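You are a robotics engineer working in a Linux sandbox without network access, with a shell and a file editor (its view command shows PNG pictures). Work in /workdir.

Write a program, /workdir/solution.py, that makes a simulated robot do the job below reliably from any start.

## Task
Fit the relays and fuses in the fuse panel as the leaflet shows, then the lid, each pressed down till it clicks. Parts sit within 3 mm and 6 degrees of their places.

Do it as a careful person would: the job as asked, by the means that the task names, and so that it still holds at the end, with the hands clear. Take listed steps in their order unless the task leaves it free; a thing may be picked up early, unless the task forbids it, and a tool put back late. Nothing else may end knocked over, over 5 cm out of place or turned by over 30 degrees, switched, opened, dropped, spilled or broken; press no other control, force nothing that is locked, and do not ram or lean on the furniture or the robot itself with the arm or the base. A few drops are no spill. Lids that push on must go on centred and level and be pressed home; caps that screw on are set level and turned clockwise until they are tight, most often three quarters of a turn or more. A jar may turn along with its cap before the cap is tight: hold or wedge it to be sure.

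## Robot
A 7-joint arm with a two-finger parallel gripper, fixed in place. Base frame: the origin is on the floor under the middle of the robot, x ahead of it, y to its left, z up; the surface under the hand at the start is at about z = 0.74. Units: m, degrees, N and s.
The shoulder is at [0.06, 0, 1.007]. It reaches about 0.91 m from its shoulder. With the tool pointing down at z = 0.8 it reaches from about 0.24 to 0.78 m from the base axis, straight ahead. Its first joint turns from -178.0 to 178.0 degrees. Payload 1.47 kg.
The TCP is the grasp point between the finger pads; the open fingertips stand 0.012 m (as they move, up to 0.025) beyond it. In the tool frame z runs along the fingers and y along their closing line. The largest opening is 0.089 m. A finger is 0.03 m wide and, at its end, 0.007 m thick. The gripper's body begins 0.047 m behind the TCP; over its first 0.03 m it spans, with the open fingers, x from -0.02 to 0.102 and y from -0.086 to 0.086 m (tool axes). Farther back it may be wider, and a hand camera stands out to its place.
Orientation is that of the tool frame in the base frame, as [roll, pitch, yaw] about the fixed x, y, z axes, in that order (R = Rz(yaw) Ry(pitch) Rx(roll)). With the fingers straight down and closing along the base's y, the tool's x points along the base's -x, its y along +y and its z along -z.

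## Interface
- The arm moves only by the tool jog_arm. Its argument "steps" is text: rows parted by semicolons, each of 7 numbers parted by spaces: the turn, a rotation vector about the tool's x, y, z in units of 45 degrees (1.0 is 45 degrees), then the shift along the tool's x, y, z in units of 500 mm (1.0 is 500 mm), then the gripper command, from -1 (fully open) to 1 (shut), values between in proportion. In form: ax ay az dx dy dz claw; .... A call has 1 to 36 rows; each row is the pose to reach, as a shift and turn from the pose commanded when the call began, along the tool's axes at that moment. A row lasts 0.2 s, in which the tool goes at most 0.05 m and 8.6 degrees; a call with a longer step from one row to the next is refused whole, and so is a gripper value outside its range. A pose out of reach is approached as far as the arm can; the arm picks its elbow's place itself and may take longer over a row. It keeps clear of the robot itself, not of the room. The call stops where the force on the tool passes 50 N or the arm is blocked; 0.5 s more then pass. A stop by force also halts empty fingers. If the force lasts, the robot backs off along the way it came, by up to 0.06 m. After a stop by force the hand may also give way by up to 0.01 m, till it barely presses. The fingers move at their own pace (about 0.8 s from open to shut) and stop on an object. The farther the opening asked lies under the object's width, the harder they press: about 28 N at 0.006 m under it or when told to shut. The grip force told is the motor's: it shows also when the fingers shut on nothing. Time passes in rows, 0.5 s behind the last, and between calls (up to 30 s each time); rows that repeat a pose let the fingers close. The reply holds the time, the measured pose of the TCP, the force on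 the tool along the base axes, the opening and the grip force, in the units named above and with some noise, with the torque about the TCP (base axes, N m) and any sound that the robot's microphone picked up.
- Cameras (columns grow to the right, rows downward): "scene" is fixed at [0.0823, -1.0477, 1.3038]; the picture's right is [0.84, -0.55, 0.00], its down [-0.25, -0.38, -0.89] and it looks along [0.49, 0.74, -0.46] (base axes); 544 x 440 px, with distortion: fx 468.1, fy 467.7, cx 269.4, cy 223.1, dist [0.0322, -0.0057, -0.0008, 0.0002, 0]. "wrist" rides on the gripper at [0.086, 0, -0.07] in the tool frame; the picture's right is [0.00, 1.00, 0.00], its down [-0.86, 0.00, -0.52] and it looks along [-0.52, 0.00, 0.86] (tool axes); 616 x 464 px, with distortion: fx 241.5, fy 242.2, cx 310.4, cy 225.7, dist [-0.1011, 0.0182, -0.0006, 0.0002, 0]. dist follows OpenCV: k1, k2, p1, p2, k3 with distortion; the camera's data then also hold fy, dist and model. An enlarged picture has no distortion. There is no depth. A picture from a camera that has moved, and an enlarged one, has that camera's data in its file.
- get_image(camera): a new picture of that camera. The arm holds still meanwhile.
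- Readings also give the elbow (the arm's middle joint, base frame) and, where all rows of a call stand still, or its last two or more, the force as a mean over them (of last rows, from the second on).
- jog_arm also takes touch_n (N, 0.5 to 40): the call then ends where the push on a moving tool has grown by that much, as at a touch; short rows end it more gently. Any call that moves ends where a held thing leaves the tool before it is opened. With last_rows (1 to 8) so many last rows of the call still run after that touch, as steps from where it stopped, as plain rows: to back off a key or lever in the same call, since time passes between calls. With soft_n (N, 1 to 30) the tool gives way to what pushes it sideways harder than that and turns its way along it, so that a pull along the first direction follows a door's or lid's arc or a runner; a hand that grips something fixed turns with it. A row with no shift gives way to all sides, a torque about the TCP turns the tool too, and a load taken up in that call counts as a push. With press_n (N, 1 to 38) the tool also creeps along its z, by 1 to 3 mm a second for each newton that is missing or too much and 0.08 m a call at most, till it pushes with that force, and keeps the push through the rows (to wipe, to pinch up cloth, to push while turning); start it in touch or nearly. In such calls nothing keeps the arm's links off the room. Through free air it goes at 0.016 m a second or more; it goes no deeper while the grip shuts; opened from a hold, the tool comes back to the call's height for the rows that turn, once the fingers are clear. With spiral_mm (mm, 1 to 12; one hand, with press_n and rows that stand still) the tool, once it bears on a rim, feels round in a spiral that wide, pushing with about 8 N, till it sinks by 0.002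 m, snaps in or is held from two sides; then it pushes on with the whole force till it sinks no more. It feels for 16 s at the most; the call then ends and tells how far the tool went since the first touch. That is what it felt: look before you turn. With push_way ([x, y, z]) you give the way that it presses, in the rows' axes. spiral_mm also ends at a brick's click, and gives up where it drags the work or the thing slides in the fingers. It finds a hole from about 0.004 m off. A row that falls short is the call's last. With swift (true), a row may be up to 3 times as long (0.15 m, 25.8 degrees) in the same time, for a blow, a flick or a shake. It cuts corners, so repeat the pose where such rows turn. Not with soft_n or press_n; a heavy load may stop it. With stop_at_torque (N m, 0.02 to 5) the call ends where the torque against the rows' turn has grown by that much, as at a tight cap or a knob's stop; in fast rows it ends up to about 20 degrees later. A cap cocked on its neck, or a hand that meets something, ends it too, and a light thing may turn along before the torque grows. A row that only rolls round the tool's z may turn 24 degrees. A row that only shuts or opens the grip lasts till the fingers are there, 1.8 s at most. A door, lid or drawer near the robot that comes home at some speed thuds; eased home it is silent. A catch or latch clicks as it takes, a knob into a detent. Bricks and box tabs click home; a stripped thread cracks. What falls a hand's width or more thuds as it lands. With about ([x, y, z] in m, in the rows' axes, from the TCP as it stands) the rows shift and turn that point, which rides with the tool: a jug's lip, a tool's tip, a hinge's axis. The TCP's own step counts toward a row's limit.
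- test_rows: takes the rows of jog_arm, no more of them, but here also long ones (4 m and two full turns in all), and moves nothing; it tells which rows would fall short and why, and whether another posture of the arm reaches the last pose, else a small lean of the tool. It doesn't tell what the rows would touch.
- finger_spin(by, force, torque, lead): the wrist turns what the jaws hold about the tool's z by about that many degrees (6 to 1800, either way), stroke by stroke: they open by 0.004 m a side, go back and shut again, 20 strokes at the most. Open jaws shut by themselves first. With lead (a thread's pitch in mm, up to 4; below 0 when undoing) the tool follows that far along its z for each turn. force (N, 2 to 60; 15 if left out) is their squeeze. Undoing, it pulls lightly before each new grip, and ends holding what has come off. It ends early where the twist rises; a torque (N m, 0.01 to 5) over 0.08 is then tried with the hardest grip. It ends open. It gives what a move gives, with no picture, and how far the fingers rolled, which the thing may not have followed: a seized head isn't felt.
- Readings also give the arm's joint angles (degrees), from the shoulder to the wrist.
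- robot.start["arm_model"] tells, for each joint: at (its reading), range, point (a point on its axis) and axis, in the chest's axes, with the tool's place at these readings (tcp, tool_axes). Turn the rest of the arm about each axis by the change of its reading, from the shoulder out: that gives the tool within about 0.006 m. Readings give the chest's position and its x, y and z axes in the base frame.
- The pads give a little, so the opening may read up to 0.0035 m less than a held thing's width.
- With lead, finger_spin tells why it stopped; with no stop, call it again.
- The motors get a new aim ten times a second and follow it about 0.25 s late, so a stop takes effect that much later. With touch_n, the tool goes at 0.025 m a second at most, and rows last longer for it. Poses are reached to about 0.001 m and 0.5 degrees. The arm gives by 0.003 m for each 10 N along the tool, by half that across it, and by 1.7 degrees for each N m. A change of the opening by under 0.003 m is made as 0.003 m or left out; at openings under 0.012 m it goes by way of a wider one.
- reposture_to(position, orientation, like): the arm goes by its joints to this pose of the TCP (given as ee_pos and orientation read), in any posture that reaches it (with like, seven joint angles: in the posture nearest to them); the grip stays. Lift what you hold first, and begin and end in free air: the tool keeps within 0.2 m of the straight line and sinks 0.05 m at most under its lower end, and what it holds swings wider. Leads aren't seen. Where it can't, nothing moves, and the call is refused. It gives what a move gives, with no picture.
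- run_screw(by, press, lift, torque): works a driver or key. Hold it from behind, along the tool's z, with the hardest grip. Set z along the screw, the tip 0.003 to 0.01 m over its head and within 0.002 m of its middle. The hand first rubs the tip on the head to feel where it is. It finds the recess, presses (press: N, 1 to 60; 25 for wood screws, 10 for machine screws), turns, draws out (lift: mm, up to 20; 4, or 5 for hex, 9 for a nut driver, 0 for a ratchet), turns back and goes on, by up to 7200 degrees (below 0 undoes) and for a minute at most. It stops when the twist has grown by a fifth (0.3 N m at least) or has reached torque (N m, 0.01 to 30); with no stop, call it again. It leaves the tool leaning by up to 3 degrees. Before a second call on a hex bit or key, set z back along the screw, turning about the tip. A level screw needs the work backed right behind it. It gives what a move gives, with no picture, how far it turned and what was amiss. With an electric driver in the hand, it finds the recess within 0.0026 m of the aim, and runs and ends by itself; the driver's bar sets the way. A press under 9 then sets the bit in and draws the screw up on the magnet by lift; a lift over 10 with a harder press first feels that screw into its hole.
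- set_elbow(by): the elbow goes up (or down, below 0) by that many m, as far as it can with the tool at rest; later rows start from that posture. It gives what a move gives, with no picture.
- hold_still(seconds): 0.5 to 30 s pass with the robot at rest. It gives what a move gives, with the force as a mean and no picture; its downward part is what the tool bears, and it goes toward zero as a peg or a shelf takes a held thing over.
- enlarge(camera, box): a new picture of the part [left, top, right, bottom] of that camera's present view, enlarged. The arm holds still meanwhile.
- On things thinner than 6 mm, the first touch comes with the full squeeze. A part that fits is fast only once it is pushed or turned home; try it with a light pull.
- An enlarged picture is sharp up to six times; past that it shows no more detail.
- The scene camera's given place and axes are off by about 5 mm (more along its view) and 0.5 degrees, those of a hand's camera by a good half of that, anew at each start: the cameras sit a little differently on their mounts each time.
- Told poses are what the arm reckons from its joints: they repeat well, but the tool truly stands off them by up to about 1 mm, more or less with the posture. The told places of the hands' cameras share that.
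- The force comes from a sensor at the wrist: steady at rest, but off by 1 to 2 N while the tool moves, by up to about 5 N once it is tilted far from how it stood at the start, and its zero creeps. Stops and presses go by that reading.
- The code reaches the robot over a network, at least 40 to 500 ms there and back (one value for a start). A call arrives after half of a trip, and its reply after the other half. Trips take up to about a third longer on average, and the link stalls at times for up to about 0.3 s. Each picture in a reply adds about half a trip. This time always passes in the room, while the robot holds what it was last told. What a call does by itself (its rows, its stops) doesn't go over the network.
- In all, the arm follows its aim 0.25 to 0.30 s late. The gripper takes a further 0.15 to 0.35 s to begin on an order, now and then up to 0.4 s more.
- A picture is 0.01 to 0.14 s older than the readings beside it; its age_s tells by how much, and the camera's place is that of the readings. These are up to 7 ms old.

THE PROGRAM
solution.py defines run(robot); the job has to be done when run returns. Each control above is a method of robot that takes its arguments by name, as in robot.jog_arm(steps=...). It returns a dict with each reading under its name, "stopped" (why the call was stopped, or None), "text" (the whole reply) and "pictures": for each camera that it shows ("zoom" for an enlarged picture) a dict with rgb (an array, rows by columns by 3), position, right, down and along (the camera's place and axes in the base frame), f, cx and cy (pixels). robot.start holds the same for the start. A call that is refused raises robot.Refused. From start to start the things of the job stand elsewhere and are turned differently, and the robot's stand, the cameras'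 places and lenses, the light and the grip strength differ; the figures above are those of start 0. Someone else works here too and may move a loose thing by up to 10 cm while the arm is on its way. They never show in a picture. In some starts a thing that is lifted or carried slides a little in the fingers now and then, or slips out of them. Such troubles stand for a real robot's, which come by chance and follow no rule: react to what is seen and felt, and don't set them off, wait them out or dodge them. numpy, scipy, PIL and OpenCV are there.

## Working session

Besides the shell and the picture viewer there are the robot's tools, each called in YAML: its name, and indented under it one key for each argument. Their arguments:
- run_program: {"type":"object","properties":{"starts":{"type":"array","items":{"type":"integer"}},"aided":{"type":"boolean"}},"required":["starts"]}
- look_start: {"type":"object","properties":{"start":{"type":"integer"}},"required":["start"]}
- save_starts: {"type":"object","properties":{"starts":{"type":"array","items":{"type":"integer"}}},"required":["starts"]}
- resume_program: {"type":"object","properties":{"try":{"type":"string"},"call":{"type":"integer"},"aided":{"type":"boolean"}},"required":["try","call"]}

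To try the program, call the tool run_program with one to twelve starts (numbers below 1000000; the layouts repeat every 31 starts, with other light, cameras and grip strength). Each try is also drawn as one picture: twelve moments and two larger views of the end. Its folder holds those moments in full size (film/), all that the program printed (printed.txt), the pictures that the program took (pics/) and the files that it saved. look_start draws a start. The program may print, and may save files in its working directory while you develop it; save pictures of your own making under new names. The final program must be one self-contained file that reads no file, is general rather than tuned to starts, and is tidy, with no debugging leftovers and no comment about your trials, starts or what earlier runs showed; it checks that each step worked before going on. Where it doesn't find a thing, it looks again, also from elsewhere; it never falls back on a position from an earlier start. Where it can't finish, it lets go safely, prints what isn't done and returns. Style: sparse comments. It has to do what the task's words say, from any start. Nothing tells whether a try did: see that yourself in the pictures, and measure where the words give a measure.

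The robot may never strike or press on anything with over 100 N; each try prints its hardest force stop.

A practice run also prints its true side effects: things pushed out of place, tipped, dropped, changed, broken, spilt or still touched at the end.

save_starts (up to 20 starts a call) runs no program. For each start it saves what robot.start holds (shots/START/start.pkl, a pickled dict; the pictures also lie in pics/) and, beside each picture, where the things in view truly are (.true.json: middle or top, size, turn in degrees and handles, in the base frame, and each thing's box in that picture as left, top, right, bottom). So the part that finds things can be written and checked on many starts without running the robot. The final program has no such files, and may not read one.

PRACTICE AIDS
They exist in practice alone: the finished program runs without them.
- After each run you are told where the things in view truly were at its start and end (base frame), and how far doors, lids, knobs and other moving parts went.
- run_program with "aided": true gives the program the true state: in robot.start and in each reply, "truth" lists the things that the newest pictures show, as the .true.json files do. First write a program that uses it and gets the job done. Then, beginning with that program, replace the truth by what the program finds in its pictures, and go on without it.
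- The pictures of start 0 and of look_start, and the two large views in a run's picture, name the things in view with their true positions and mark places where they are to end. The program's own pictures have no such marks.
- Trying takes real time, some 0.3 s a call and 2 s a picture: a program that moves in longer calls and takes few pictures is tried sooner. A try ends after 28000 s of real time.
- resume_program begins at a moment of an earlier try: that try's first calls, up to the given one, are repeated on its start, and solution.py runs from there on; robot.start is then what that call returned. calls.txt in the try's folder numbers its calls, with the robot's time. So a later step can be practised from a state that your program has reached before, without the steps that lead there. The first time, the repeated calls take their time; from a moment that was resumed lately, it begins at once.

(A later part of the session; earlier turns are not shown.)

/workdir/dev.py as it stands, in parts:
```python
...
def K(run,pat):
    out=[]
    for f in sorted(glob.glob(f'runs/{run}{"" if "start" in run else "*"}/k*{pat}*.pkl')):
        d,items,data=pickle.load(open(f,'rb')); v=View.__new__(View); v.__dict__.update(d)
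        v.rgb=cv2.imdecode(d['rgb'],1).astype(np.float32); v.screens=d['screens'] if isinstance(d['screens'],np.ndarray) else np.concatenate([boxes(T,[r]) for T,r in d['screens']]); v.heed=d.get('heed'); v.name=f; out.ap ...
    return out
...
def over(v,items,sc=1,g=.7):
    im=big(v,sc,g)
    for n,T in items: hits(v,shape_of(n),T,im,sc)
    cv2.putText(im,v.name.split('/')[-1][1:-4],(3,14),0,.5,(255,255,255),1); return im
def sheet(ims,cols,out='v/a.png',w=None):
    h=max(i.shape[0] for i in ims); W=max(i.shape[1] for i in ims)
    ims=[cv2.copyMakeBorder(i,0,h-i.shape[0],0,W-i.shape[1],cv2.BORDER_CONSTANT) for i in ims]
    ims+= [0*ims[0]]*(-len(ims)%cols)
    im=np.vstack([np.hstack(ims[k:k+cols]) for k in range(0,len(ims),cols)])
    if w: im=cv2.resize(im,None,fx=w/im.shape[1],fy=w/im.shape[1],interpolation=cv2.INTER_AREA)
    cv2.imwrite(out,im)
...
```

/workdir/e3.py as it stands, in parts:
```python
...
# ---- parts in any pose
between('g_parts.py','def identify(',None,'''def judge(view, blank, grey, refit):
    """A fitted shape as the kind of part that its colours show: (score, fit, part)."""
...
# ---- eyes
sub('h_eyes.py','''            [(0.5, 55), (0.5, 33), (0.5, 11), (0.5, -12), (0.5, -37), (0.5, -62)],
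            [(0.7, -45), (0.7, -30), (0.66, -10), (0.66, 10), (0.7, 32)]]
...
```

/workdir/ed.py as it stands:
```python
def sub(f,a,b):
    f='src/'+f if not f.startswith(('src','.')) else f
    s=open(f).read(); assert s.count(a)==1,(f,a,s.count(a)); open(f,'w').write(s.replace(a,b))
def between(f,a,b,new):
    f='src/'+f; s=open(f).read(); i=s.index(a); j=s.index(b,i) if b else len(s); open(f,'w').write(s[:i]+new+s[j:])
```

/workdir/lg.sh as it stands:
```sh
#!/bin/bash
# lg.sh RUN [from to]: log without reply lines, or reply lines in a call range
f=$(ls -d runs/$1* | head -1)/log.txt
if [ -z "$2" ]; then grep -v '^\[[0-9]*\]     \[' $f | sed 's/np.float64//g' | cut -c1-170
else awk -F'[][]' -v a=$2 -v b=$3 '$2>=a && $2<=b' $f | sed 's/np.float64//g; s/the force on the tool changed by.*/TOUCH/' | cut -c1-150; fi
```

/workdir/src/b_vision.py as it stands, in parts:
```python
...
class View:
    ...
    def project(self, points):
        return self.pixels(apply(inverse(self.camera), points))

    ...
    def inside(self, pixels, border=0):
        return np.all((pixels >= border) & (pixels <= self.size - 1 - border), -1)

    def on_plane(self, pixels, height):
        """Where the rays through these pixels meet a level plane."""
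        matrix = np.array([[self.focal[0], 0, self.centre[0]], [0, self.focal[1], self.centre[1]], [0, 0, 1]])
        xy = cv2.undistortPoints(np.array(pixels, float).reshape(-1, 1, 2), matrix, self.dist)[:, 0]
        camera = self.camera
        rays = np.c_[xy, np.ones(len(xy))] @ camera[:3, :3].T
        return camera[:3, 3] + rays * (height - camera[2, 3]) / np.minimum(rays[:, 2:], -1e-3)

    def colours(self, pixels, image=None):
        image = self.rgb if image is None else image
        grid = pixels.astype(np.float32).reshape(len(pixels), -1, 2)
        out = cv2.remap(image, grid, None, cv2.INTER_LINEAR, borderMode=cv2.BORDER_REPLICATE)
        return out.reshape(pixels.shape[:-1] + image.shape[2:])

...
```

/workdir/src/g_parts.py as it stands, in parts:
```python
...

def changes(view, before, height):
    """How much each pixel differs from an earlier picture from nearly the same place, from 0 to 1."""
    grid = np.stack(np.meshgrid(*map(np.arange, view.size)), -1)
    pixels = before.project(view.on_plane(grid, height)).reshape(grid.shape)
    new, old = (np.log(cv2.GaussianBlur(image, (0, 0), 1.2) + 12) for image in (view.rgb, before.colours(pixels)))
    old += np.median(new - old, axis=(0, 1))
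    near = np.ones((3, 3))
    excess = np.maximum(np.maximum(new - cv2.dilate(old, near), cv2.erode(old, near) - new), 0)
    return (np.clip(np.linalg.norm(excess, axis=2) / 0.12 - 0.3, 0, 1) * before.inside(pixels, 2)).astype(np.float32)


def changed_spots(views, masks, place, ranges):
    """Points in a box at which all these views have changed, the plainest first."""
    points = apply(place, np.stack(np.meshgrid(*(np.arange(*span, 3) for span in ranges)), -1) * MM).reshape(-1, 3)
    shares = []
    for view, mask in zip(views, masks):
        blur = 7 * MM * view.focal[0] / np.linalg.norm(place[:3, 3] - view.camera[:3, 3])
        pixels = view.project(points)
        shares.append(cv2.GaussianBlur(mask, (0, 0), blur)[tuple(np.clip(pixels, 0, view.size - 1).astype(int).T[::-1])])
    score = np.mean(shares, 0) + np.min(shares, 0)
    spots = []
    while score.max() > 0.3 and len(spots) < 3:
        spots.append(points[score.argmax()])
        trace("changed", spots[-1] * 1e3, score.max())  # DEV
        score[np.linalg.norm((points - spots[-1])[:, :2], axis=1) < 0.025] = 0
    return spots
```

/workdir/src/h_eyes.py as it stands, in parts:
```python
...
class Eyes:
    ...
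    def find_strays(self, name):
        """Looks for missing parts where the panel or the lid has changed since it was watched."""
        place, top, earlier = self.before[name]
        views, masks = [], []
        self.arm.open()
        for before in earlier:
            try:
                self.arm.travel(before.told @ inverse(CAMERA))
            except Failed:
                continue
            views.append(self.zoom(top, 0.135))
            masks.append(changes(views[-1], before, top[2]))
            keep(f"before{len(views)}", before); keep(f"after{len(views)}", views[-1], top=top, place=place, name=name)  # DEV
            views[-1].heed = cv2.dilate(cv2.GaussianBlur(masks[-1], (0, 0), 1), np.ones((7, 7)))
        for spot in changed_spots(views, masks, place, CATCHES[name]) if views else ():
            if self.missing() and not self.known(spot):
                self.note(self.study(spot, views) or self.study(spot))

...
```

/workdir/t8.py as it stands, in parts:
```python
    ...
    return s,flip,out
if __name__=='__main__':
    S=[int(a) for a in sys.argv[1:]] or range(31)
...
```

```bash
cd /workdir; cat > ev.sh <<'E'
#!/bin/bash
# ev.sh RUN [from to] [pattern]: main events, compact
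f=$(ls -d runs/$1* | head -1)/log.txt
awk -F'[][]' -v a=${2:-0} -v b=${3:-999999} '$2>=a && $2<=b' $f | grep -E "^\[[0-9]+\] (${4:-INJECT|TROUBLE|PLAN|examine|make_out|changed|seat|recheck|took|END})" | sed -E 's/np\.(float64|float32|True_|False_)//g; s/array//g; s/, dtype=float32//g; s/([0-9]\.[0-9])[0-9]+/\1/g; s/ +/ /g; s/ grip \[.*//' | cut -c1-${W:-200}
E
chmod +x ev.sh; sed -i 's|s/(\[0-9\]\\.\[0-9\])\[0-9\]+/\\1/g|s/([0-9][0-9])\\.[0-9]*/\\1/g; s/([0-9]\\.[0-9][0-9])[0-9]+/\\1/g|' ev.sh; ./ev.sh 025_start4 90 1013 | head -120
```

```text
[92] took black relay 28 22 [ 0.47 -0.04 0.37 0.17 0.02 -0.14]
[103] PLAN black seat [350 375 751 0. 0. 61]
[105] recheck black relay 0.98 49 [ 0.5 -1.18 -0.02 -0.01 -0.01 0.18] (('black', ), ([234, 0.01, 0.33, 1.01]))
[109] took black relay 28 21 [ 0.12 -0.06 0.4 0.19 0.08 -0.36]
[114] INJECT high black relay [-20 66 67 -0.22 -0.1 0.02]
[116] TROUBLE the black relay has slipped out
[121] examine [585 116 790 ] [584 119 842 -0.2 -0.1 0.72] [(-8, 'black', (0.28), 1), (-38, 'flasher', (0.31), 1), (-83, 'black', (0.84), 1)] [240 0.05 0.54 1.1 ] TRUE orange [ 15 82 -103] tilt 90 vs 0
[123] examine [585 116 790 ] [579 111 842 -0.21 -0.07 0.06] [(26, 'flasher', (0.74), 1), (21, 'black', (0.69), 1), (-92, 'black', (0.61), 1)] [239 0.07 0.72 2.23] TRUE orange [ 20 90 -106] tilt 90 vs 
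[130] make_out [579 111 858] [(25, 'flasher', (0.46), (0.12)), (23, 'flasher', (0.45), (-0.3)), (18, 'flasher', (0.46), (0.21))] (((226), (0.00), (0.96), (3.34)), 'TRUE orange [ 18 103 -107] tilt 90 v
[137] changed [675 -84 781] 1.98
[137] changed [660 -63 823] 1.36
[137] changed [645 -84 799] 0.74
[137] make_out [675 -84 781] [(-59, 'black', (0.13), (0.91)), (-59, 'black', (0.15), (0.93)), (-61, 'white', (0.15), (0.96))] (((32), (0.06), (0.97), (1.04)), 'TRUE green [-180 83 -31] tilt 90 vs 25')
[146] make_out [675 -84 781] [(-37, 'white', (0.25), (0.97)), (-42, 'white', (0.23), (0.99)), (-47, 'white', (0.21), (0.96))] (((36), (0.01), (1.02), (1.13)), 'TRUE green [-162 70 -20] tilt 90 vs 15')
[146] make_out [660 -63 823] [(-49, 'white', (0.14), (0.9)), (-55, 'white', (0.11), (0.78)), (-56, 'white', (0.11), (0.89))] (((39), (0.03), (1.01), (1.03)), 'TRUE green [-163 73 -73] tilt 90 vs 26')
[155] make_out [660 -63 823] [(-22, 'black', (0.31), (0.95)), (-37, 'black', (0.31), (0.31)), (-41, 'black', (0.26), (0.9))] (((33), (0.06), (0.40), (1.24)), 'TRUE green [-172 42 -78] tilt 90 vs 18')
[155] make_out [645 -84 799] [(-53, 'white', (0.16), (0.8)), (-55, 'white', (0.14), (0.84)), (-57, 'white', (0.2), (0.97))] (((28), (0.03), (1.07), (1.04)), 'TRUE green [-156 88 -43] tilt 90 vs 37')
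[164] make_out [645 -84 799] [(-1, 'white', (0.39), (0.9)), (-7, 'white', (0.38), (0.9)), (-9, 'white', (0.36), (0.95))] (((197), (0.01), (1.10), (0.94)), 'TRUE green [-134 63 -57] tilt 90 vs 26')
[172] changed [ 677 -209 826] 0.34
[172] make_out [ 677 -209 826] [(-58, 'white', (0.16), (0.81)), (-60, 'white', (0.16), (0.72)), (-61, 'white', (0.17), (0.84))] (((30), (0.04), (1.03), (0.99)), 'TRUE panel [ -15 -131 -41] tilt 0 vs 3
[180] make_out [ 677 -209 826] [(-51, 'black', (0.2), (0.93)), (-55, 'white', (0.22), (0.78)), (-55, 'black', (0.18), (0.97))] (((50), (0.02), (0.75), (0.89)), 'TRUE panel [ -15 -119 -63] tilt 0 vs 21
[201] examine [579 111 790 ] [571 115 842 -0.21 -0.07 0.11] [(-27, 'white', (0.45), 1), (-39, 'flasher', (0.3), 1), (-92, 'black', (0.76), 1)] [234 0.01 1.65 2.49] TRUE orange [ 28 86 -103] tilt 90 vs
[203] examine [579 111 790 ] [577 105 842 -0.21 0. 0.03] [(24, 'flasher', (0.7), 1), (20, 'black', (0.72), 1), (-81, 'black', (0.87), 1)] [235 0.09 0.57 3.9 ] TRUE orange [ 22 96 -106] tilt 90 vs 0
[210] make_out [577 105 858] [(49, 'white', (0.56), (0.79)), (37, 'flasher', (0.47), (-0.25)), (30, 'flasher', (0.48), (-0.12))] (((259), (0.01), (1.10), (1.11)), 'TRUE orange [ 26 96 -96] tilt 90 vs 
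[212] examine [582 324 756] [560 319 770 125 -4.76 125 ] [(64, 'black', (0.96), 0), (64, 'black', (0.96), 0), (55, 'black', (0.83), 0)] [251 0.05 0.49 0.98] TRUE black [ 0.2 -0.5 -0.2] tilt 90 vs 90
[212] PLAN black lay [ 604 -532 753 66 73 73]
[215] recheck black relay 0.85 51 [-0.06 0.13 -0.18 0.08 -0.23 -0.02] (('black', ), ([241, 0.05, 0.51, 0.94]))
[221] took black relay 28 22 [-0.39 -0.74 0.28 0.12 -0.12 0.17]
[231] examine [ 350 -450 753] [ 336 -447 754 72 64 63 ] [(61, 'black', (0.88), 0), (61, 'black', (0.88), 0), (26, 'black', (0.64), 0)] [244 0.06 0.53 1.03] TRUE black [ 0.3 -0.1 -0.1] tilt 90 vs 90
[231] PLAN black stand [ 336 -447 754 72 64 63 ]
[233] recheck black relay 0.98 63 [-0.44 0.23 -0.07 0.03 0.29 0.05] (('black', ), ([243, 0.05, 0.6 , 0.94]))
[239] took black relay 28 22 [0.49 0.58 0.32 0.03 0.13 0.45]
[249] PLAN black seat [ 350 -449 751 0. 0. 112]
[253] recheck black relay 0.99 50 [ 0.37 -1.7 0.01 0.01 0. -0.04] (('black', ), ([320 , 0.01, 0.35, 1. ]))
[256] took black relay 28 21 [-0.1 -0.1 -0.18 -0.5 -0.21 -0.12]
[257] TROUBLE there is no place for the black relay
[267] examine [ 350 -450 764] [ 351 -449 751 0.21 -0.23 -90] [(34, 'black', (0.84), 1), (34, 'black', (0.84), 1), (33, 'black', (0.84), 1)] [199 0. 0.57 1. ] TRUE black [-0.4 -0.3 -0.2] tilt 0 vs 0
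[267] PLAN black seat [ 351 -449 751 0.21 -0.23 -90]
[270] recheck black relay 0.99 50 [-0.08 0.41 -0.13 0.01 0.01 0.16] (('black', ), ([294, 0.01, 0.37, 0.99]))
[274] took black relay 28 21 [ 0.32 0.66 -0.12 0.01 0.01 0.39]
[275] TROUBLE there is no place for the black relay
[285] examine [ 350 -449 764] [ 351 -449 751 -0.02 -0.07 -0.03] [(34, 'black', (0.84), 1), (34, 'black', (0.84), 1), (34, 'black', (0.84), 1)] [23 0. 0.54 1.01] TRUE black [-0.2 0.4 -0.1] tilt 0 vs 0
[305] examine [573 102 790 ] [570 115 837 29 -30 87] [(-10, 'white', (0.3), 1), (-51, 'flasher', (0.22), 1), (-82, 'black', (0.82), 1)] [211 0.05 1.17 1.06] TRUE yellow [-59 70 -99] tilt 90 vs 38
[307] examine [573 102 790 ] [576 110 837 29 -30 86] [(28, 'black', (0.67), 1), (24, 'flasher', (0.6), 1), (-83, 'black', (0.72), 1)] [230 0.08 0.61 1.03] TRUE orange [ 23 96 -96] tilt 90 vs 38
[314] make_out [576 101 848 ] [(33, 'flasher', (0.47), (-0.32)), (27, 'white', (0.53), (-0.23)), (22, 'flasher', (0.45), (0.01))] (((257), (0.01), (1.16), (3.09)), 'TRUE orange [ 11 108 -107] tilt 90 
[314] PLAN black lay [576 110 837 29 -30 86]
[316] recheck black relay 0.40 0.34 [-3.37 1.91 2.91 -1.49 0.12 -1.84] (('black', ), ([238, 0.08, 0.61, 2.08]))
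[316] TROUBLE the black relay is not where it was
[319] examine [576 101 790 ] [571 115 837 29 -30 86] [(-5, 'white', (0.35), 1), (-37, 'flasher', (0.34), 1), (-98, 'black', (0.45), 1)] [215 0.05 1.25 1.04] TRUE orange [ 28 91 -96] tilt 90 vs 38
[321] examine [576 101 790 ] [577 109 836 29 -30 86] [(27, 'black', (0.65), 1), (-4, 'flasher', (0.62), 1), (-87, 'black', (0.68), 1)] [250 0.06 0.61 1.44] TRUE orange [ 22 97 -96] tilt 90 vs 38
[328] make_out [577 101 847] [(50, 'white', (0.51), (-0.26)), (35, 'flasher', (0.48), (0.03)), (30, 'flasher', (0.47), (-0.22))] (((248), (0.01), (1.04), (0.60)), 'TRUE orange [ 19 109 -90] tilt 90 vs
[328] PLAN black lay [577 109 836 29 -30 86]
[330] recheck black relay 0.55 16 [ 1.69 -5.01 -1.11 0.33 0.1 0.37] (('black', ), ([238, 0.06, 0.58, 1.94]))
[330] TROUBLE the black relay is not where it was
[333] examine [577 101 790 ] [571 114 836 29 -30 86] [(-8, 'white', (0.31), 1), (-41, 'flasher', (0.3), 1), (-89, 'black', (0.67), 1)] [209 0.05 1.21 1.05] TRUE orange [ 28 92 -96] tilt 90 vs 38
[335] examine [577 101 790 ] [577 109 836 29 -30 86] [(25, 'black', (0.64), 1), (-9, 'flasher', (0.58), 1), (-86, 'black', (0.7), 1)] [229 0.08 0.6 1.34] TRUE orange [ 22 97 -96 ] tilt 90 vs 38
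[342] make_out [577 101 847] [(45, 'flasher', (0.5), (0.03)), (44, 'flasher', (0.51), (0.24)), (42, 'white', (0.5), (-0.23))] (((224), (0.01), (0.95), (3.71)), 'TRUE orange [ 21 112 -95] tilt 90 vs 88
[342] PLAN black lay [577 109 836 29 -30 86]
[344] recheck black relay 0.57 17 [ 1.84 -0.62 -1.2 0.4 0.04 0.46] (('black', ), ([236, 0.06, 0.62, 2.24]))
[348] took black relay 20 0 [ 0.23 0.54 0.82 0.07 -0.05 0.08]
[350] TROUBLE the black relay was not gripped
[353] examine [578 103 790 ] [571 115 836 29 -30 87 ] [(-4, 'white', (0.36), 1), (-48, 'flasher', (0.24), 1), (-82, 'black', (0.86), 1)] [215 0.06 1.22 1.04] TRUE orange [ 28 91 -96] tilt 90 vs 38
[355] examine [578 103 790 ] [577 109 836 29 -30 86] [(26, 'black', (0.65), 1), (-7, 'flasher', (0.59), 1), (-85, 'black', (0.86), 1)] [231 0.08 0.62 1.1 ] TRUE orange [ 22 97 -96] tilt 90 vs 38
[362] make_out [577 101 847] [(64, 'white', (0.54), (-0.25)), (43, 'flasher', (0.5), (-0.02)), (43, 'white', (0.5), (-0.24))] (((256), (0.00), (1.00), (0.62)), 'TRUE orange [ 19 109 -92 ] tilt 90 vs 1
[381] examine [577 101 790 ] [571 115 836 29 -30 86] [(-4, 'white', (0.36), 1), (-45, 'flasher', (0.26), 1), (-96, 'flasher', (0.63), -1)] [220 0.05 1.25 1.05] TRUE orange [ 28 91 -96] tilt 90 vs 38
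[383] examine [577 101 790 ] [577 114 836 29 -30 86] [(19, 'black', (0.58), 1), (-7, 'flasher', (0.61), 1), (-87, 'black', (0.67), 1)] [237 0.06 0.73 1.12] TRUE orange [ 22 92 -96] tilt 90 vs 38
[390] make_out [577 106 847] [(38, 'flasher', (0.48), (-0.26)), (32, 'white', (0.53), (-0.25)), (27, 'flasher', (0.46), (0.04))] (((243), (0.01), (1.30), (2.84)), 'TRUE orange [ 11 105 -106] tilt 90 v
[390] PLAN black seat [ 351 -449 751 -0.07 -0.04 89]
[395] recheck black relay 0.99 50 [ 0.54 -0.89 -0.09 -0. -0.01 0.09] (('black', ), ([307, 0.01, 0.38, 1. ]))
[398] took black relay 28 20 [ 0.2 0.33 0.04 0.11 -0.1 -0.34]
[426] seat black relay True -1.41
[433] PLAN black lay [560 319 770 125 -4.76 125 ]
[435] recheck black relay 0.97 59 [ 0.05 0.14 -0.36 0.01 -0.01 -0.03] (('black', ), ([247, 0.06, 0.41, 0.98]))
[438] took black relay 28 21 [ 0.18 0.01 0.5 0.23 -0.09 -0.04]
[448] examine [351 375 754] [352 362 754 -67 -70 -67] [(61, 'black', (0.92), 0), (60, 'black', (0.9), 0), (39, 'black', (0.7), 0)] [243 0.05 0.45 0.94] TRUE black [-0.8 -0.2 -0.2] tilt 90 vs 90
[448] PLAN black stand [352 362 754 -67 -70 -67]
[450] recheck black relay 0.98 58 [-0.06 0.25 0.12 0.12 0.01 0.06] (('black', ), ([248, 0.06, 0.71, 0.97]))
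[455] took black relay 28 20 [-0.98 0.73 -0.66 0.55 -0.01 -0.18]
[466] PLAN black seat [350 375 751 0. 0. 151]
[468] recheck black relay 0.97 49 [-1.43 -0.33 0.03 -0. -0.01 -0.47] (('black', ), ([238, 0.05, 0.29, 1.02]))
[471] took black relay 28 21 [-0.15 0.39 0.25 0.09 -0.1 0.19]
[475] INJECT low black relay [ 27 1.43 14 0. -0.16 -179]
[496] seat black relay True -0.40
[505] PLAN flasher lay [480 -92 754 67 -72 -72]
[508] recheck flasher relay 0.86 79 [ 0.04 0.19 -0.44 0.22 -0.13 -0.03] (('flasher', ), ([231, 0.1 , 1.41, 4.67]))
[514] took flasher relay 28 22 [-0.32 -0.13 -0.26 0.27 -0.22 -0.18]
[526] examine [349 375 754] [ 350 360 754 2.04 -126 -126] [(58, 'flasher', (0.82), 0), (58, 'flasher', (0.82), 0), (58, 'flasher', (0.81), 0)] [355 0. 1.08 2.86] TRUE flashe [-0.6 0.1 -0.5] tilt 92 vs
[526] PLAN flasher stand [ 350 360 754 2.04 -126 -126]
[528] recheck flasher relay 0.82 53 [-0.07 -0.3 -0.29 0.03 0.51 -0.01] (('flasher', ), ([230 , 0.02, 1.17, 2.44]))
[533] took flasher relay 28 22 [-0.69 -0.43 -0.08 -0.29 0.13 0.25]
[544] PLAN flasher seat [350 375 751 0. 0. 61]
[546] recheck flasher relay 0.80 40 [ 0.31 1.55 0. -0. -0.03 -0.25] (('flasher', ), ([224, 0.04, 0.7 , 2.45]))
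[550] took flasher relay 26 16 [ 0.14 0.53 -0.17 0.37 0.2 -0.18]
[555] INJECT high flasher relay [ -59 -222 67 0.1 0.1 0.22]
[557] TROUBLE the flasher relay has slipped out
[562] examine [ 546 -171 790 ] [ 547 -195 770 2.25 126 126] [(2, 'purple', (0.61), 0), (2, 'purple', (0.61), 0), (2, 'flasher', (0.59), 0)] [36 0.35 1.16 1.22] TRUE flashe [ -1.4 -29 -0. ] tilt 92 vs 
[564] examine [ 546 -171 790 ] [ 548 -182 843 0.07 -0.01 -0.42] [(12, 'flasher', (0.56), 1), (-28, 'flasher', (0.41), 0), (-29, 'flasher', (0.41), 0)] [36 0.34 1.2 2.05] TRUE flashe [ -2.5 -34 -83] ti
[571] make_out [ 548 -182 859] [(-41, 'white', (0.28), (0.75)), (-54, 'white', (0.28), (0.15)), (-56, 'white', (0.29), (-0.07))] (((56), (0.00), (1.01), (1.03)), 'TRUE flashe [ -7.8 -30 -89 ] tilt 92 
[578] changed [525 -36 820] 0.40
[578] changed [525 -63 793] 0.32
[578] make_out [525 -36 820] [(-38, 'flasher', (0.26), (0.31)), (-59, 'flasher', (0.26), (0.64)), (-59, 'flasher', (0.25), (0.63))] (((221), (0.03), (0.83), (1.51)), 'TRUE green [-21 48 -62] tilt 90 v
[586] make_out [525 -36 820] [(-36, 'flasher', (0.39), (-0.29)), (-37, 'flasher', (0.34), (-0.24)), (-39, 'flasher', (0.32), (0.2))] (((165), (0.14), (1.04), (1.10)), 'TRUE green [-43 20 -80] tilt 90 
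[586] make_out [525 -63 793] [(-34, 'flasher', (0.27), (-0.01)), (-52, 'flasher', (0.27), (0.62)), (-55, 'flasher', (0.25), (0.9))] (((222), (0.03), (1.06), (1.76)), 'TRUE green [-20 50 -59] tilt 90 v
[593] make_out [525 -63 793] [(-53, 'flasher', (0.3), (0.01)), (-56, 'flasher', (0.3), (-0.31)), (-63, 'flasher', (0.27), (-0.23))] (((212), (0.03), (0.98), (1.59)), 'TRUE green [-38 40 -57] tilt 90 v
[601] changed [ 603 -244 826] 0.89
[601] changed [ 604 -217 808] 0.39
[601] changed [ 674 -209 826] 0.34
[601] make_out [ 603 -244 826] [(-27, 'flasher', (0.41), (0.84)), (-30, 'flasher', (0.4), (0.87)), (-40, 'flasher', (0.31), (0.29))] (((352), (0.00), (0.94), (1.02)), 'TRUE flashe [-39 23 -45] tilt 92
[609] make_out [ 603 -244 826] [(-85, 'flasher', (0.24), (-0.31)), (-95, 'flasher', (0.26), (-0.11)), (-100, 'flasher', (0.25), (-0.04))] (((15), (0.01), (0.69), (2.56)), 'TRUE flashe [-54 15 -69] til
[609] make_out [ 604 -217 808] [(-45, 'flasher', (0.31), (-0.82)), (-57, 'flasher', (0.3), (0.12)), (-59, 'flasher', (0.28), (-0.88))] (((23), (0.22), (0.53), (3.56)), 'TRUE flashe [-40 10 -39] tilt 9
[618] make_out [ 604 -217 808] [(-59, 'flasher', (0.29), (0.96)), (-73, 'flasher', (0.24), (0.9)), (-74, 'flasher', (0.25), (0.98))] (((22), (0.02), (1.15), (1.04)), 'TRUE flashe [-44 4.1 -28] tilt 92
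[618] make_out [ 674 -209 826] [(-104, 'flasher', (0.12), (0.87)), (-105, 'flasher', (0.09), (0.93)), (-108, 'flasher', (0.09), (0.93))] (((31), (0.06), (0.95), (0.97)), 'TRUE panel [ -20 -132 -36] ti
[627] make_out [ 674 -209 826] [(-74, 'flasher', (0.25), (0.97)), (-83, 'flasher', (0.22), (0.91)), (-88, 'flasher', (0.22), (0.84))] (((53), (0.03), (0.71), (0.95)), 'TRUE panel [ -12 -118 -67] tilt 
[649] examine [ 546 -213 756] [ 546 -206 770 89 1.64 1.86] [(29, 'flasher', (0.6), 0), (1, 'black', (0.4), -1), (-3, 'white', (0.37), 1)] [97 0.02 1.13 2.98] TRUE flashe [-1.4 0.3 -0.2] tilt 92 vs 90
[656] make_out [ 547 -222 770] [(242, 'flasher', (0.93), (-0.04)), (242, 'flasher', (0.93), (-0.04)), (242, 'flasher', (0.93), (-0.04))] (((96), (0.01), (1.15), (3.36)), 'TRUE flashe [ 0.1 -0.6 -0.5] 
[656] PLAN flasher lay [ 546 -205 770 -5.32 -127 121]
[659] recheck flasher relay 0.92 67 [ 0.12 0.06 -0.03 -0.06 -0.15 -0.02] (('flasher', ), ([47, 0.01, 1.12, 3.2 ]))
[662] took flasher relay 28 21 [ 0.15 -0.67 -0.34 -0.28 0.36 -0.12]
[674] examine [350 376 754] [ 351 361 754 1.42 -127 -126] [(61, 'flasher', (0.84), 0), (61, 'flasher', (0.83), 0), (58, 'flasher', (0.82), 0)] [55 0.01 1.06 2.86] TRUE flashe [ 0.1 0. -0.1] tilt 92 vs
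[674] PLAN flasher stand [ 351 361 754 1.42 -127 -126]
```

```bash
cd /workdir && cat > t15.py <<'E'
from dev import *
import sys
def cases(run):
    B={v.name.split('/k')[1][:4]:v for v,_,_ in K(run,'before')}
    out=[]
    for v,_,d in K(run,'after'):
        n=v.name.split('/k')[1]
        if n[10]=='1': out.append([])
        out[-1].append((v,B[n[:4]],d))
    return out
if __name__=='__main__':
    C=cases(sys.argv[1]); print([(i,c[0][0].name[-16:-11],c[0][2]['name']) for i,c in enumerate(C)])
    ims=[]
    for i in map(int,sys.argv[2:]):
        for v,b,d in C[i]: ims.append(over(v,[],1))
        for v,b,d in C[i]: ims.append(cv2.cvtColor((changes(v,b,d['top'][2])*255).astype(np.uint8),cv2.COLOR_GRAY2BGR))
    sheet(ims,3,w=1500)
E
python3 t15.py 025_start4 0 3
```

```text
[(0, 'k0133', 'panel'), (1, 'k0168', 'lid'), (2, 'k0574', 'panel'), (3, 'k0597', 'lid'), (4, 'k0766', 'panel')]
```

View /workdir/v/a.png

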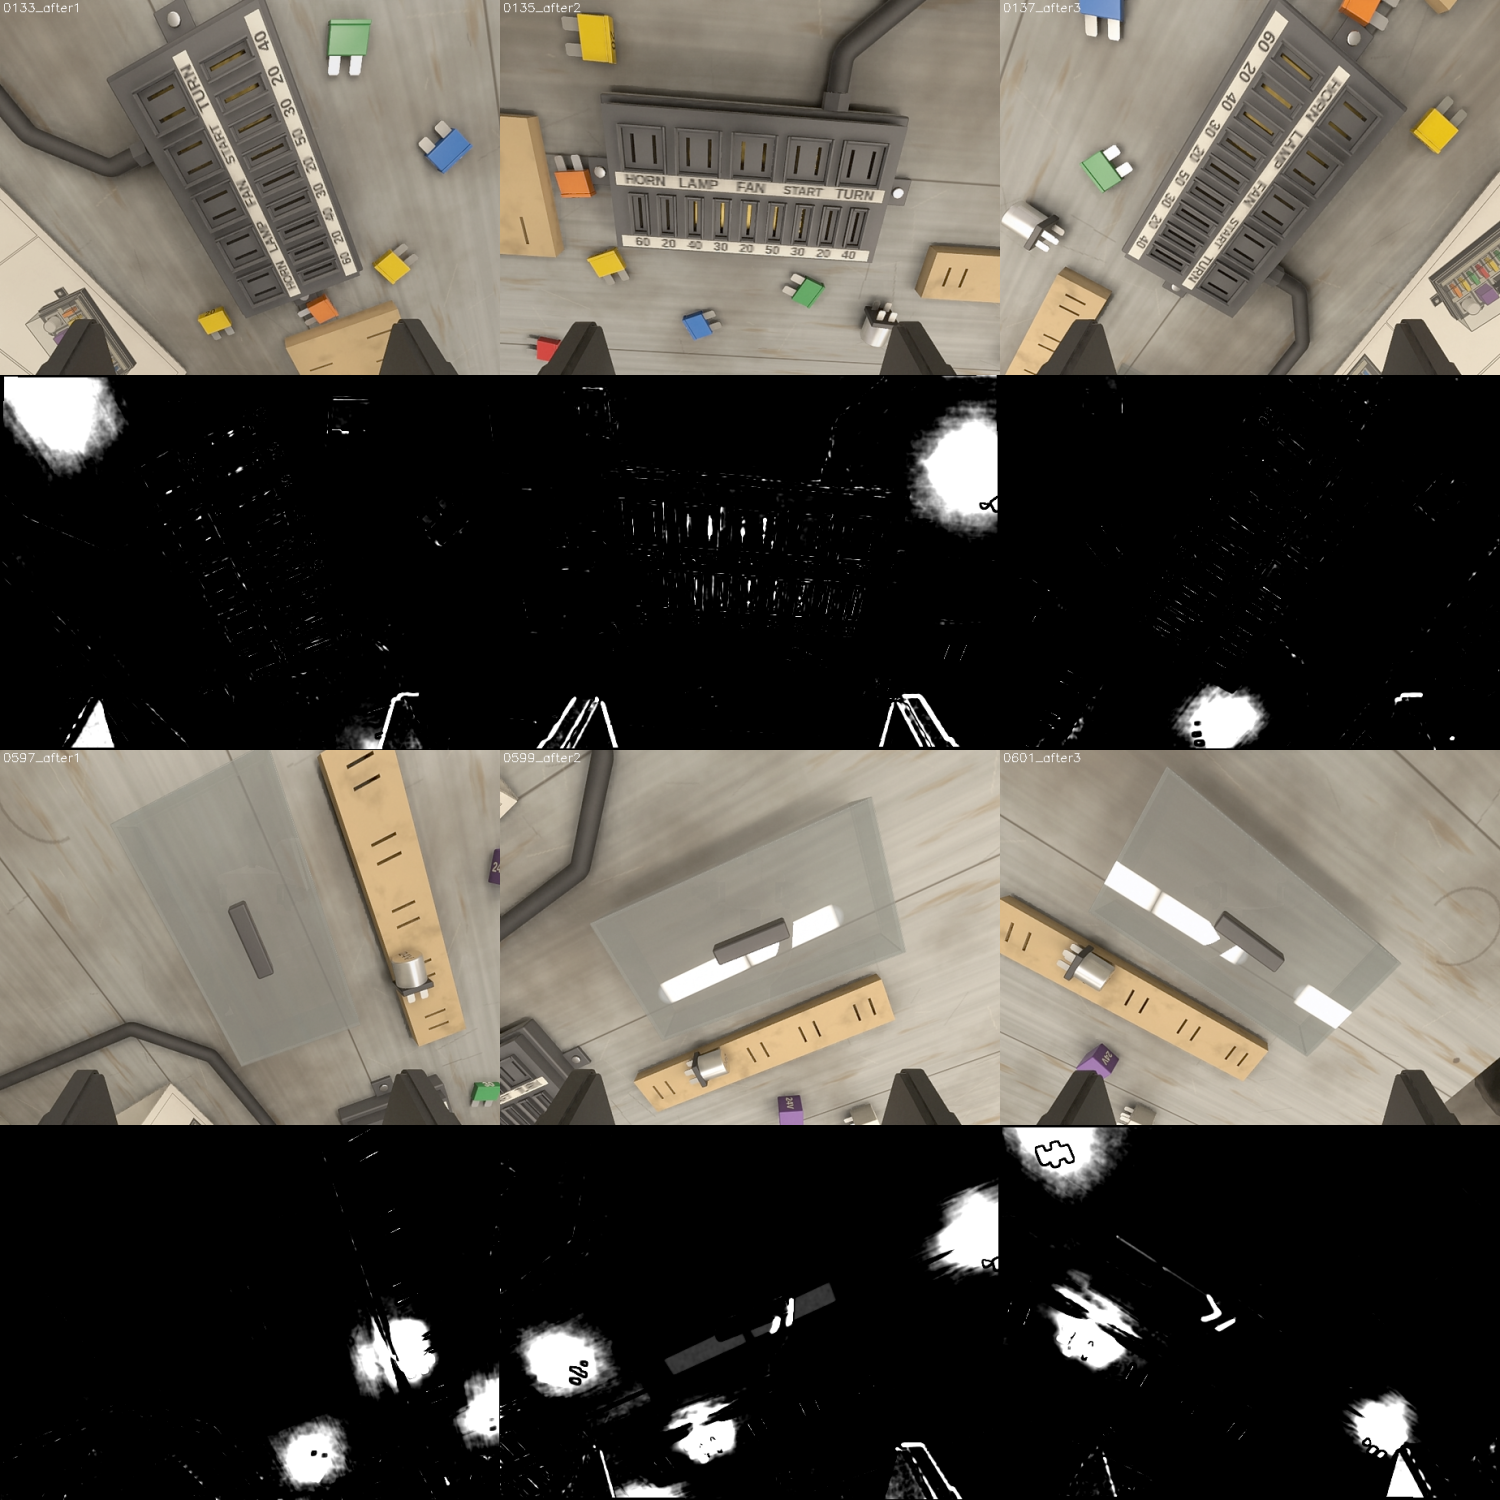

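```bash
cd /workdir && W=170 ./ev.sh 025_start4 740 1013 | head -34; echo; W=170 ./ev.sh 025_start6 0 1100 'INJECT|TROUBLE|PLAN|seat|took' | tail -32
```

```text
[743] PLAN purple seat [ 425 -224 751 0. 0. -12]
[746] recheck purple relay 0.98 50 [ 0.56 0.16 0.17 -0.02 0.01 0.13] (('purple', True), ([266, 0.5 , 0.71, 1.04]))
[750] took purple relay 28 22 [0.27 0.02 0.59 0.41 0.28 0.3 ]
[754] INJECT high purple relay [-19 79 68 0.08 0. 0.12]
[756] TROUBLE the purple relay has slipped out
[761] examine [585 129 790 ] [585 128 843 0.08 -0. 0.98] [(-3, 'black', (0.35), 1), (-35, 'flasher', (0.35), 1), (-91, 'black', (0.76), 1)] [225 0.07 0.55 1.22] TRUE purp
[763] examine [585 129 790 ] [579 134 843 0.01 0.03 -0.05] [(-3, 'flasher', (0.68), 1), (-16, 'black', (0.62), 1), (-90, 'black', (0.77), 1)] [227 0.07 0.5 1.03] TRUE pur
[770] changed [624 95 790] 1.97
[770] changed [642 113 763] 1.34
[770] changed [642 77 790] 1.02
[770] make_out [624 95 790] [(124, 'purple', (0.7), (0.01)), (123, 'purple', (0.69), (0.01)), (121, 'purple', (0.69), (0.01))] (((265), (0.54), (1.20), (1.00)), 'TRUE pur
[790] examine [622 92 790 ] [ 623 105 792 13 -117 116] [(56, 'purple', (0.82), 0), (3, 'flasher', (0.63), 0), (-89, 'purple', (0.71), 1)] [265 0.55 1.1 1.06] TRUE purple 
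[790] PLAN purple lay [ 623 105 792 13 -117 116]
[792] recheck purple relay 0.77 52 [-0.69 -0.16 0.09 0.07 -0.24 -0.09] (('purple', True), ([265, 0.54, 1.08, 1.02]))
[795] took purple relay 31 27 [ 0.26 0.07 -0.82 -0.1 0.3 0.28]
[806] examine [351 375 754] [353 361 754 -90 -1.53 1.09] [(65, 'purple', (0.9), 0), (65, 'purple', (0.9), 0), (65, 'purple', (0.9), 0)] [263 0.5 0.84 0.97] TRUE purple [-
[806] PLAN purple stand [353 361 754 -90 -1.53 1.09]
[808] recheck purple relay 0.98 62 [ 0.24 0.08 0.08 -0.05 -0.11 0.09] (('purple', True), ([261, 0.38, 1.04, 0.95]))
[813] took purple relay 28 21 [-0.5 -0.4 0.18 0.35 -0.15 0.11]
[824] PLAN purple seat [ 350 375 751 -0. -0. -118]
[826] recheck purple relay 0.97 49 [-0.13 0.75 -0.03 0. 0.01 -0.18] (('purple', True), ([267 , 0.47, 0.53, 1.08]))
[830] took purple relay 28 22 [-0.44 0.55 0.68 0.09 -0. -0.22]
[858] seat purple relay True -0.90
[865] PLAN white stand [ 377 -331 754 90 1.02 1.43]
[869] recheck white relay 0.97 61 [ 0.02 0.21 -0.05 0.06 -0.28 -0.04] (('white', ), ([205, 0.12, 1.94, 1.01]))
[874] took white relay 28 21 [-0.16 -0.22 0.56 -0.17 0.16 -0.03]
[886] PLAN white seat [ 401 -299 751 0. 0. 128]
[889] recheck white relay 0.99 51 [ 0.18 -1.57 0.28 -0.01 0. 0.35] (('white', ), ([11, 0.01, 1.52, 1.12]))
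[892] took white relay 28 21 [ 0.1 -0.45 0.09 -0. -0.29 -0.16]
[897] INJECT high white relay [ 27 40 67 -0.16 0.3 179]
[899] TROUBLE the white relay has slipped out
[904] examine [633 91 790 ] [ 628 95 842 0.14 -0.29 -177 ] [(6, 'white', (0.5), 1), (-20, 'flasher', (0.52), 1), (-93, 'white', (0.55), 1)] [216 0.02 2.28 1. ] TRUE white
[906] examine [633 91 790 ] [ 632 88 842 0.12 -0.38 -179] [(20, 'white', (0.72), 1), (-27, 'flasher', (0.43), 1), (-123, 'white', (0.57), 1)] [213 0.02 2.37 1.01] TRUE wh
[914] make_out [632 88 856] [(35, 'white', (0.48), (-0.85)), (14, 'flasher', (0.43), (-0.57)), (9, 'flasher', (0.43), (-0.49))] (((214), (0.02), (2.28), (1.00)), 'TRUE wh

[174] PLAN black seat [ 425 -250 751 0. 0. -15]
[179] took black relay 27 27 [-0.38 0.08 -0.19 -0.09 0.03 0.33]
[183] INJECT high black relay [-10 -60 68 0.13 0.1 -0.08]
[185] TROUBLE the black relay has slipped out
[282] PLAN black stand [475 15 753 72 -67 72]
[290] took black relay 27 27 [ 0.07 -0.1 0.18 -0.56 0.02 -0.21]
[301] PLAN black seat [348 349 751 0. 0. -59]
[306] took black relay 27 27 [ 0.07 -0.07 0.34 -0.22 -0.02 -0.22]
[333] seat black relay True -1.44
[340] PLAN flasher stand [ 604 -142 754 35 -106 -105]
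[348] took flasher relay 27 27 [ 0.35 -0.13 -0.12 -0.23 -0.29 -0.26]
[359] PLAN flasher seat [ 424 -250 751 0. 0. -15]
[365] took flasher relay 26 27 [-0.16 0.02 0.31 -0.16 -0.36 -0.07]
[370] INJECT high flasher relay [-0.38 47 66 -0.16 0.1 -0.08]
[372] TROUBLE the flasher relay has slipped out
[472] PLAN flasher stand [ 771 88 754 28 -111 -111]
[479] took flasher relay 27 27 [ 0.36 0.41 -0.15 -0.18 0.12 -0.36]
[489] PLAN flasher seat [ 348 350 751 -0. -0. -149]
[495] took flasher relay 26 27 [ 0.31 0.36 0.18 -0. -0.36 0.28]
[522] seat flasher relay True -1.64
[529] PLAN purple stand [ 396 -354 753 61 -79 -79]
[539] took purple relay 27 27 [ 0.35 -0.07 0.12 -0.47 -0.25 0.01]
[550] PLAN purple seat [ 399 -300 751 0. 0. 128]
[558] took purple relay 27 27 [ 0.29 0.05 -0.09 -0.1 -0.15 0.22]
[562] INJECT high purple relay [ -81 13 68 0.31 -0.08 -179]
[564] TROUBLE the purple relay has slipped out
[651] PLAN purple lay [480 238 753 80 -48 -48]
[658] took purple relay 27 27 [ 0.39 0.46 0.37 0.07 -0.06 0.31]
[669] PLAN purple stand [347 334 753 -0.58 127 127]
[677] took purple relay 27 26 [0.05 0.51 0.8 0.05 0.23 0.33]
[680] TROUBLE the purple relay has slipped out
[977] TROUBLE no purple relay is to be seen
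```

```bash
cd /workdir && ./lg.sh 025_start6 674 682 | cut -c1-140; for r in 022_start1 022_start2; do echo $r; for n in $(grep -E "TROUBLE.*slipped" runs/$r/log.txt | sed 's/\].*//; s/\[//'); do ./lg.sh $r $((n-5)) $n | grep -vE "travel|floor|recheck" | cut -c1-130| tail -6; echo; done; done; grep -c . runs/025_start6/calls.txt; sed -n 677,681p runs/025_start6/calls.txt | cut -c1-100
```

```text
[674]     [348.3 351.  774.1] F [-1.   2.3 -0.3] w 0.042
[675]     [348.2 350.8 767.9] F [-0.9  2.   0.2] w 0.042 stopped in row 5: TOUCH
[675] floor -0.468
[676]     [348.3 350.9 768.6] F [-0.9  2.  -0.6] w 0.042
[677]     [348.3 350.9 768.6] F [-1.2  2.2 -0.2] w 0.0279
[677] took purple relay 27.9 26.9 [0.05 0.51 0.8  0.05 0.23 0.33]
[678]     [348.  350.5 787.4] F [-1.   2.1 -0.5] w 0.0279
[679]     [347.3 350.6 861.4] F [-0.7  1.8 -0.5] w 0.0279
[680]     [306.9 334.9 865.4] F [-1.1  2.6 -0.2] w 0.0171 stopped in row 14: the held thing left the tool; the command
[680] TROUBLE the purple relay has slipped out
[681]     [306.7 335.  865.4] F [-1.   2.6 -0.5] w 0.0252 heard: thud, thud, thud, thud
[682]     [306.4 335.  885.8] F [-1.1  2.4 -0.1] w 0.0252
022_start1
[750]     [402.6 310.8 768.8] F [ 0.7 -0.2  0.3] w 0.0289
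[750] took orange fuse 28.9 22 [-0.26  0.28  0.55 -0.3   0.01 -0.25]
[751]     [402.5 310.7 787.2] F [ 0.5 -0.6  0.1] w 0.0289
[752]     [401.9 309.9 861.2] F [ 0.4 -0.3 -0.1] w 0.0289
[753]     [457.5 325.8 872.5] F [ 0.7 -0.5  0.8] w 0.0213 heard: thud stopped in row 14: the held thing left the tool; the command
[753] TROUBLE the orange fuse has slipped out

022_start2
[86]     [ 400.9 -273.2  784.7] F [-0.1  0.2 -0.1] w 0.0279
[86] took black relay 27.9 27.7 [ 0.22 -0.06 -0.43 -0.39 -0.04  0.1 ]
[87]     [ 401.  -273.1  802.4] F [-0.1  0.1 -0.2] w 0.0279
[88]     [ 400.7 -272.8  876.9] F [ 0.1  0.3 -0.4] w 0.0279
[89]     [ 504.7 -229.7  885.6] F [-0.1  0.1  0. ] w 0.0192 heard: thud stopped in row 4: the held thing left the tool; the comman
[89] TROUBLE the black relay has slipped out

[123]     [ 440.5 -258.2  784.4] F [-0.1  0.2  0.1] w 0.0279
[123] took black relay 27.9 27.3 [-0.15 -0.62  0.01  0.02 -0.21 -0.22]
[124]     [ 440.7 -258.6  802.9] F [-0.1  0.2 -0.4] w 0.0279
[125]     [ 440.1 -258.6  876.5] F [-0.2  0.5  0. ] w 0.0279
[126]     [ 626.4 -115.9  883.2] F [-0.5 -0.4  0.1] w 0.0201 stopped in row 8: the held thing left the tool; the commanded pose is
[126] TROUBLE the black relay has slipped out

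[201]     [373.1 326.6 783.9] F [0.  0.4 0. ] w 0.0399
[202]     [373.1 326.6 784. ] F [-0.2  0.3  0. ] w 0.0279
[202] took black relay 27.9 27.4 [ 0.16  0.42  0.29 -0.11 -0.17  0.25]
[203]     [374.  327.1 802.5] F [-0.2  0.3 -0.4] w 0.0279
[204]     [372.6 326.3 875.8] F [0.  0.1 0. ] w 0.0171 stopped in row 3: the held thing left the tool; the commanded pose is now t
[204] TROUBLE the black relay has slipped out

2100
677 1939.1 s jog_arm
678 1942.4 s jog_arm
679 1943.3 s jog_arm
680 1944.4 s jog_arm
681 1946.1 s jog_arm
```

```bash
cd /workdir && cat > e4.py <<'E'
from ed import *
between('g_parts.py','def changes(','def changed_spots','''def new_edges(view, before, height):
    """Where a picture has edges that an earlier one from nearly the same place has not, from 0 to 1."""
    grid = np.stack(np.meshgrid(*map(np.arange, view.size)), -1)
    pixels = before.project(view.on_plane(grid, height)).reshape(grid.shape)
    new, old = (np.dstack(np.gradient(np.log(cv2.GaussianBlur(image, (0, 0), 1.4) + 15), axis=(0, 1)))
                for image in (view.rgb, before.colours(pixels)))
    unlike = np.min([np.linalg.norm(new - np.roll(old, step, (0, 1)), axis=2)
                     for step in itertools.product((-1, 0, 1), repeat=2)], 0)
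    strength = np.linalg.norm(new, axis=2)
    fresh = np.minimum(strength, 1.5 * unlike - 0.5 * strength) / (0.008 + 2 * np.median(unlike))
    return (np.clip(fresh - 1, 0, 1) * before.inside(pixels, 2)).astype(np.float32)


''')
sub('h_eyes.py','masks.append(changes(','masks.append(new_edges(')
sub('./t15.py','changes(','new_edges(')
E
python3 e4.py; python3 t15.py 025_start4 0 4
```

```text
[(0, 'k0133', 'panel'), (1, 'k0168', 'lid'), (2, 'k0574', 'panel'), (3, 'k0597', 'lid'), (4, 'k0766', 'panel')]
```

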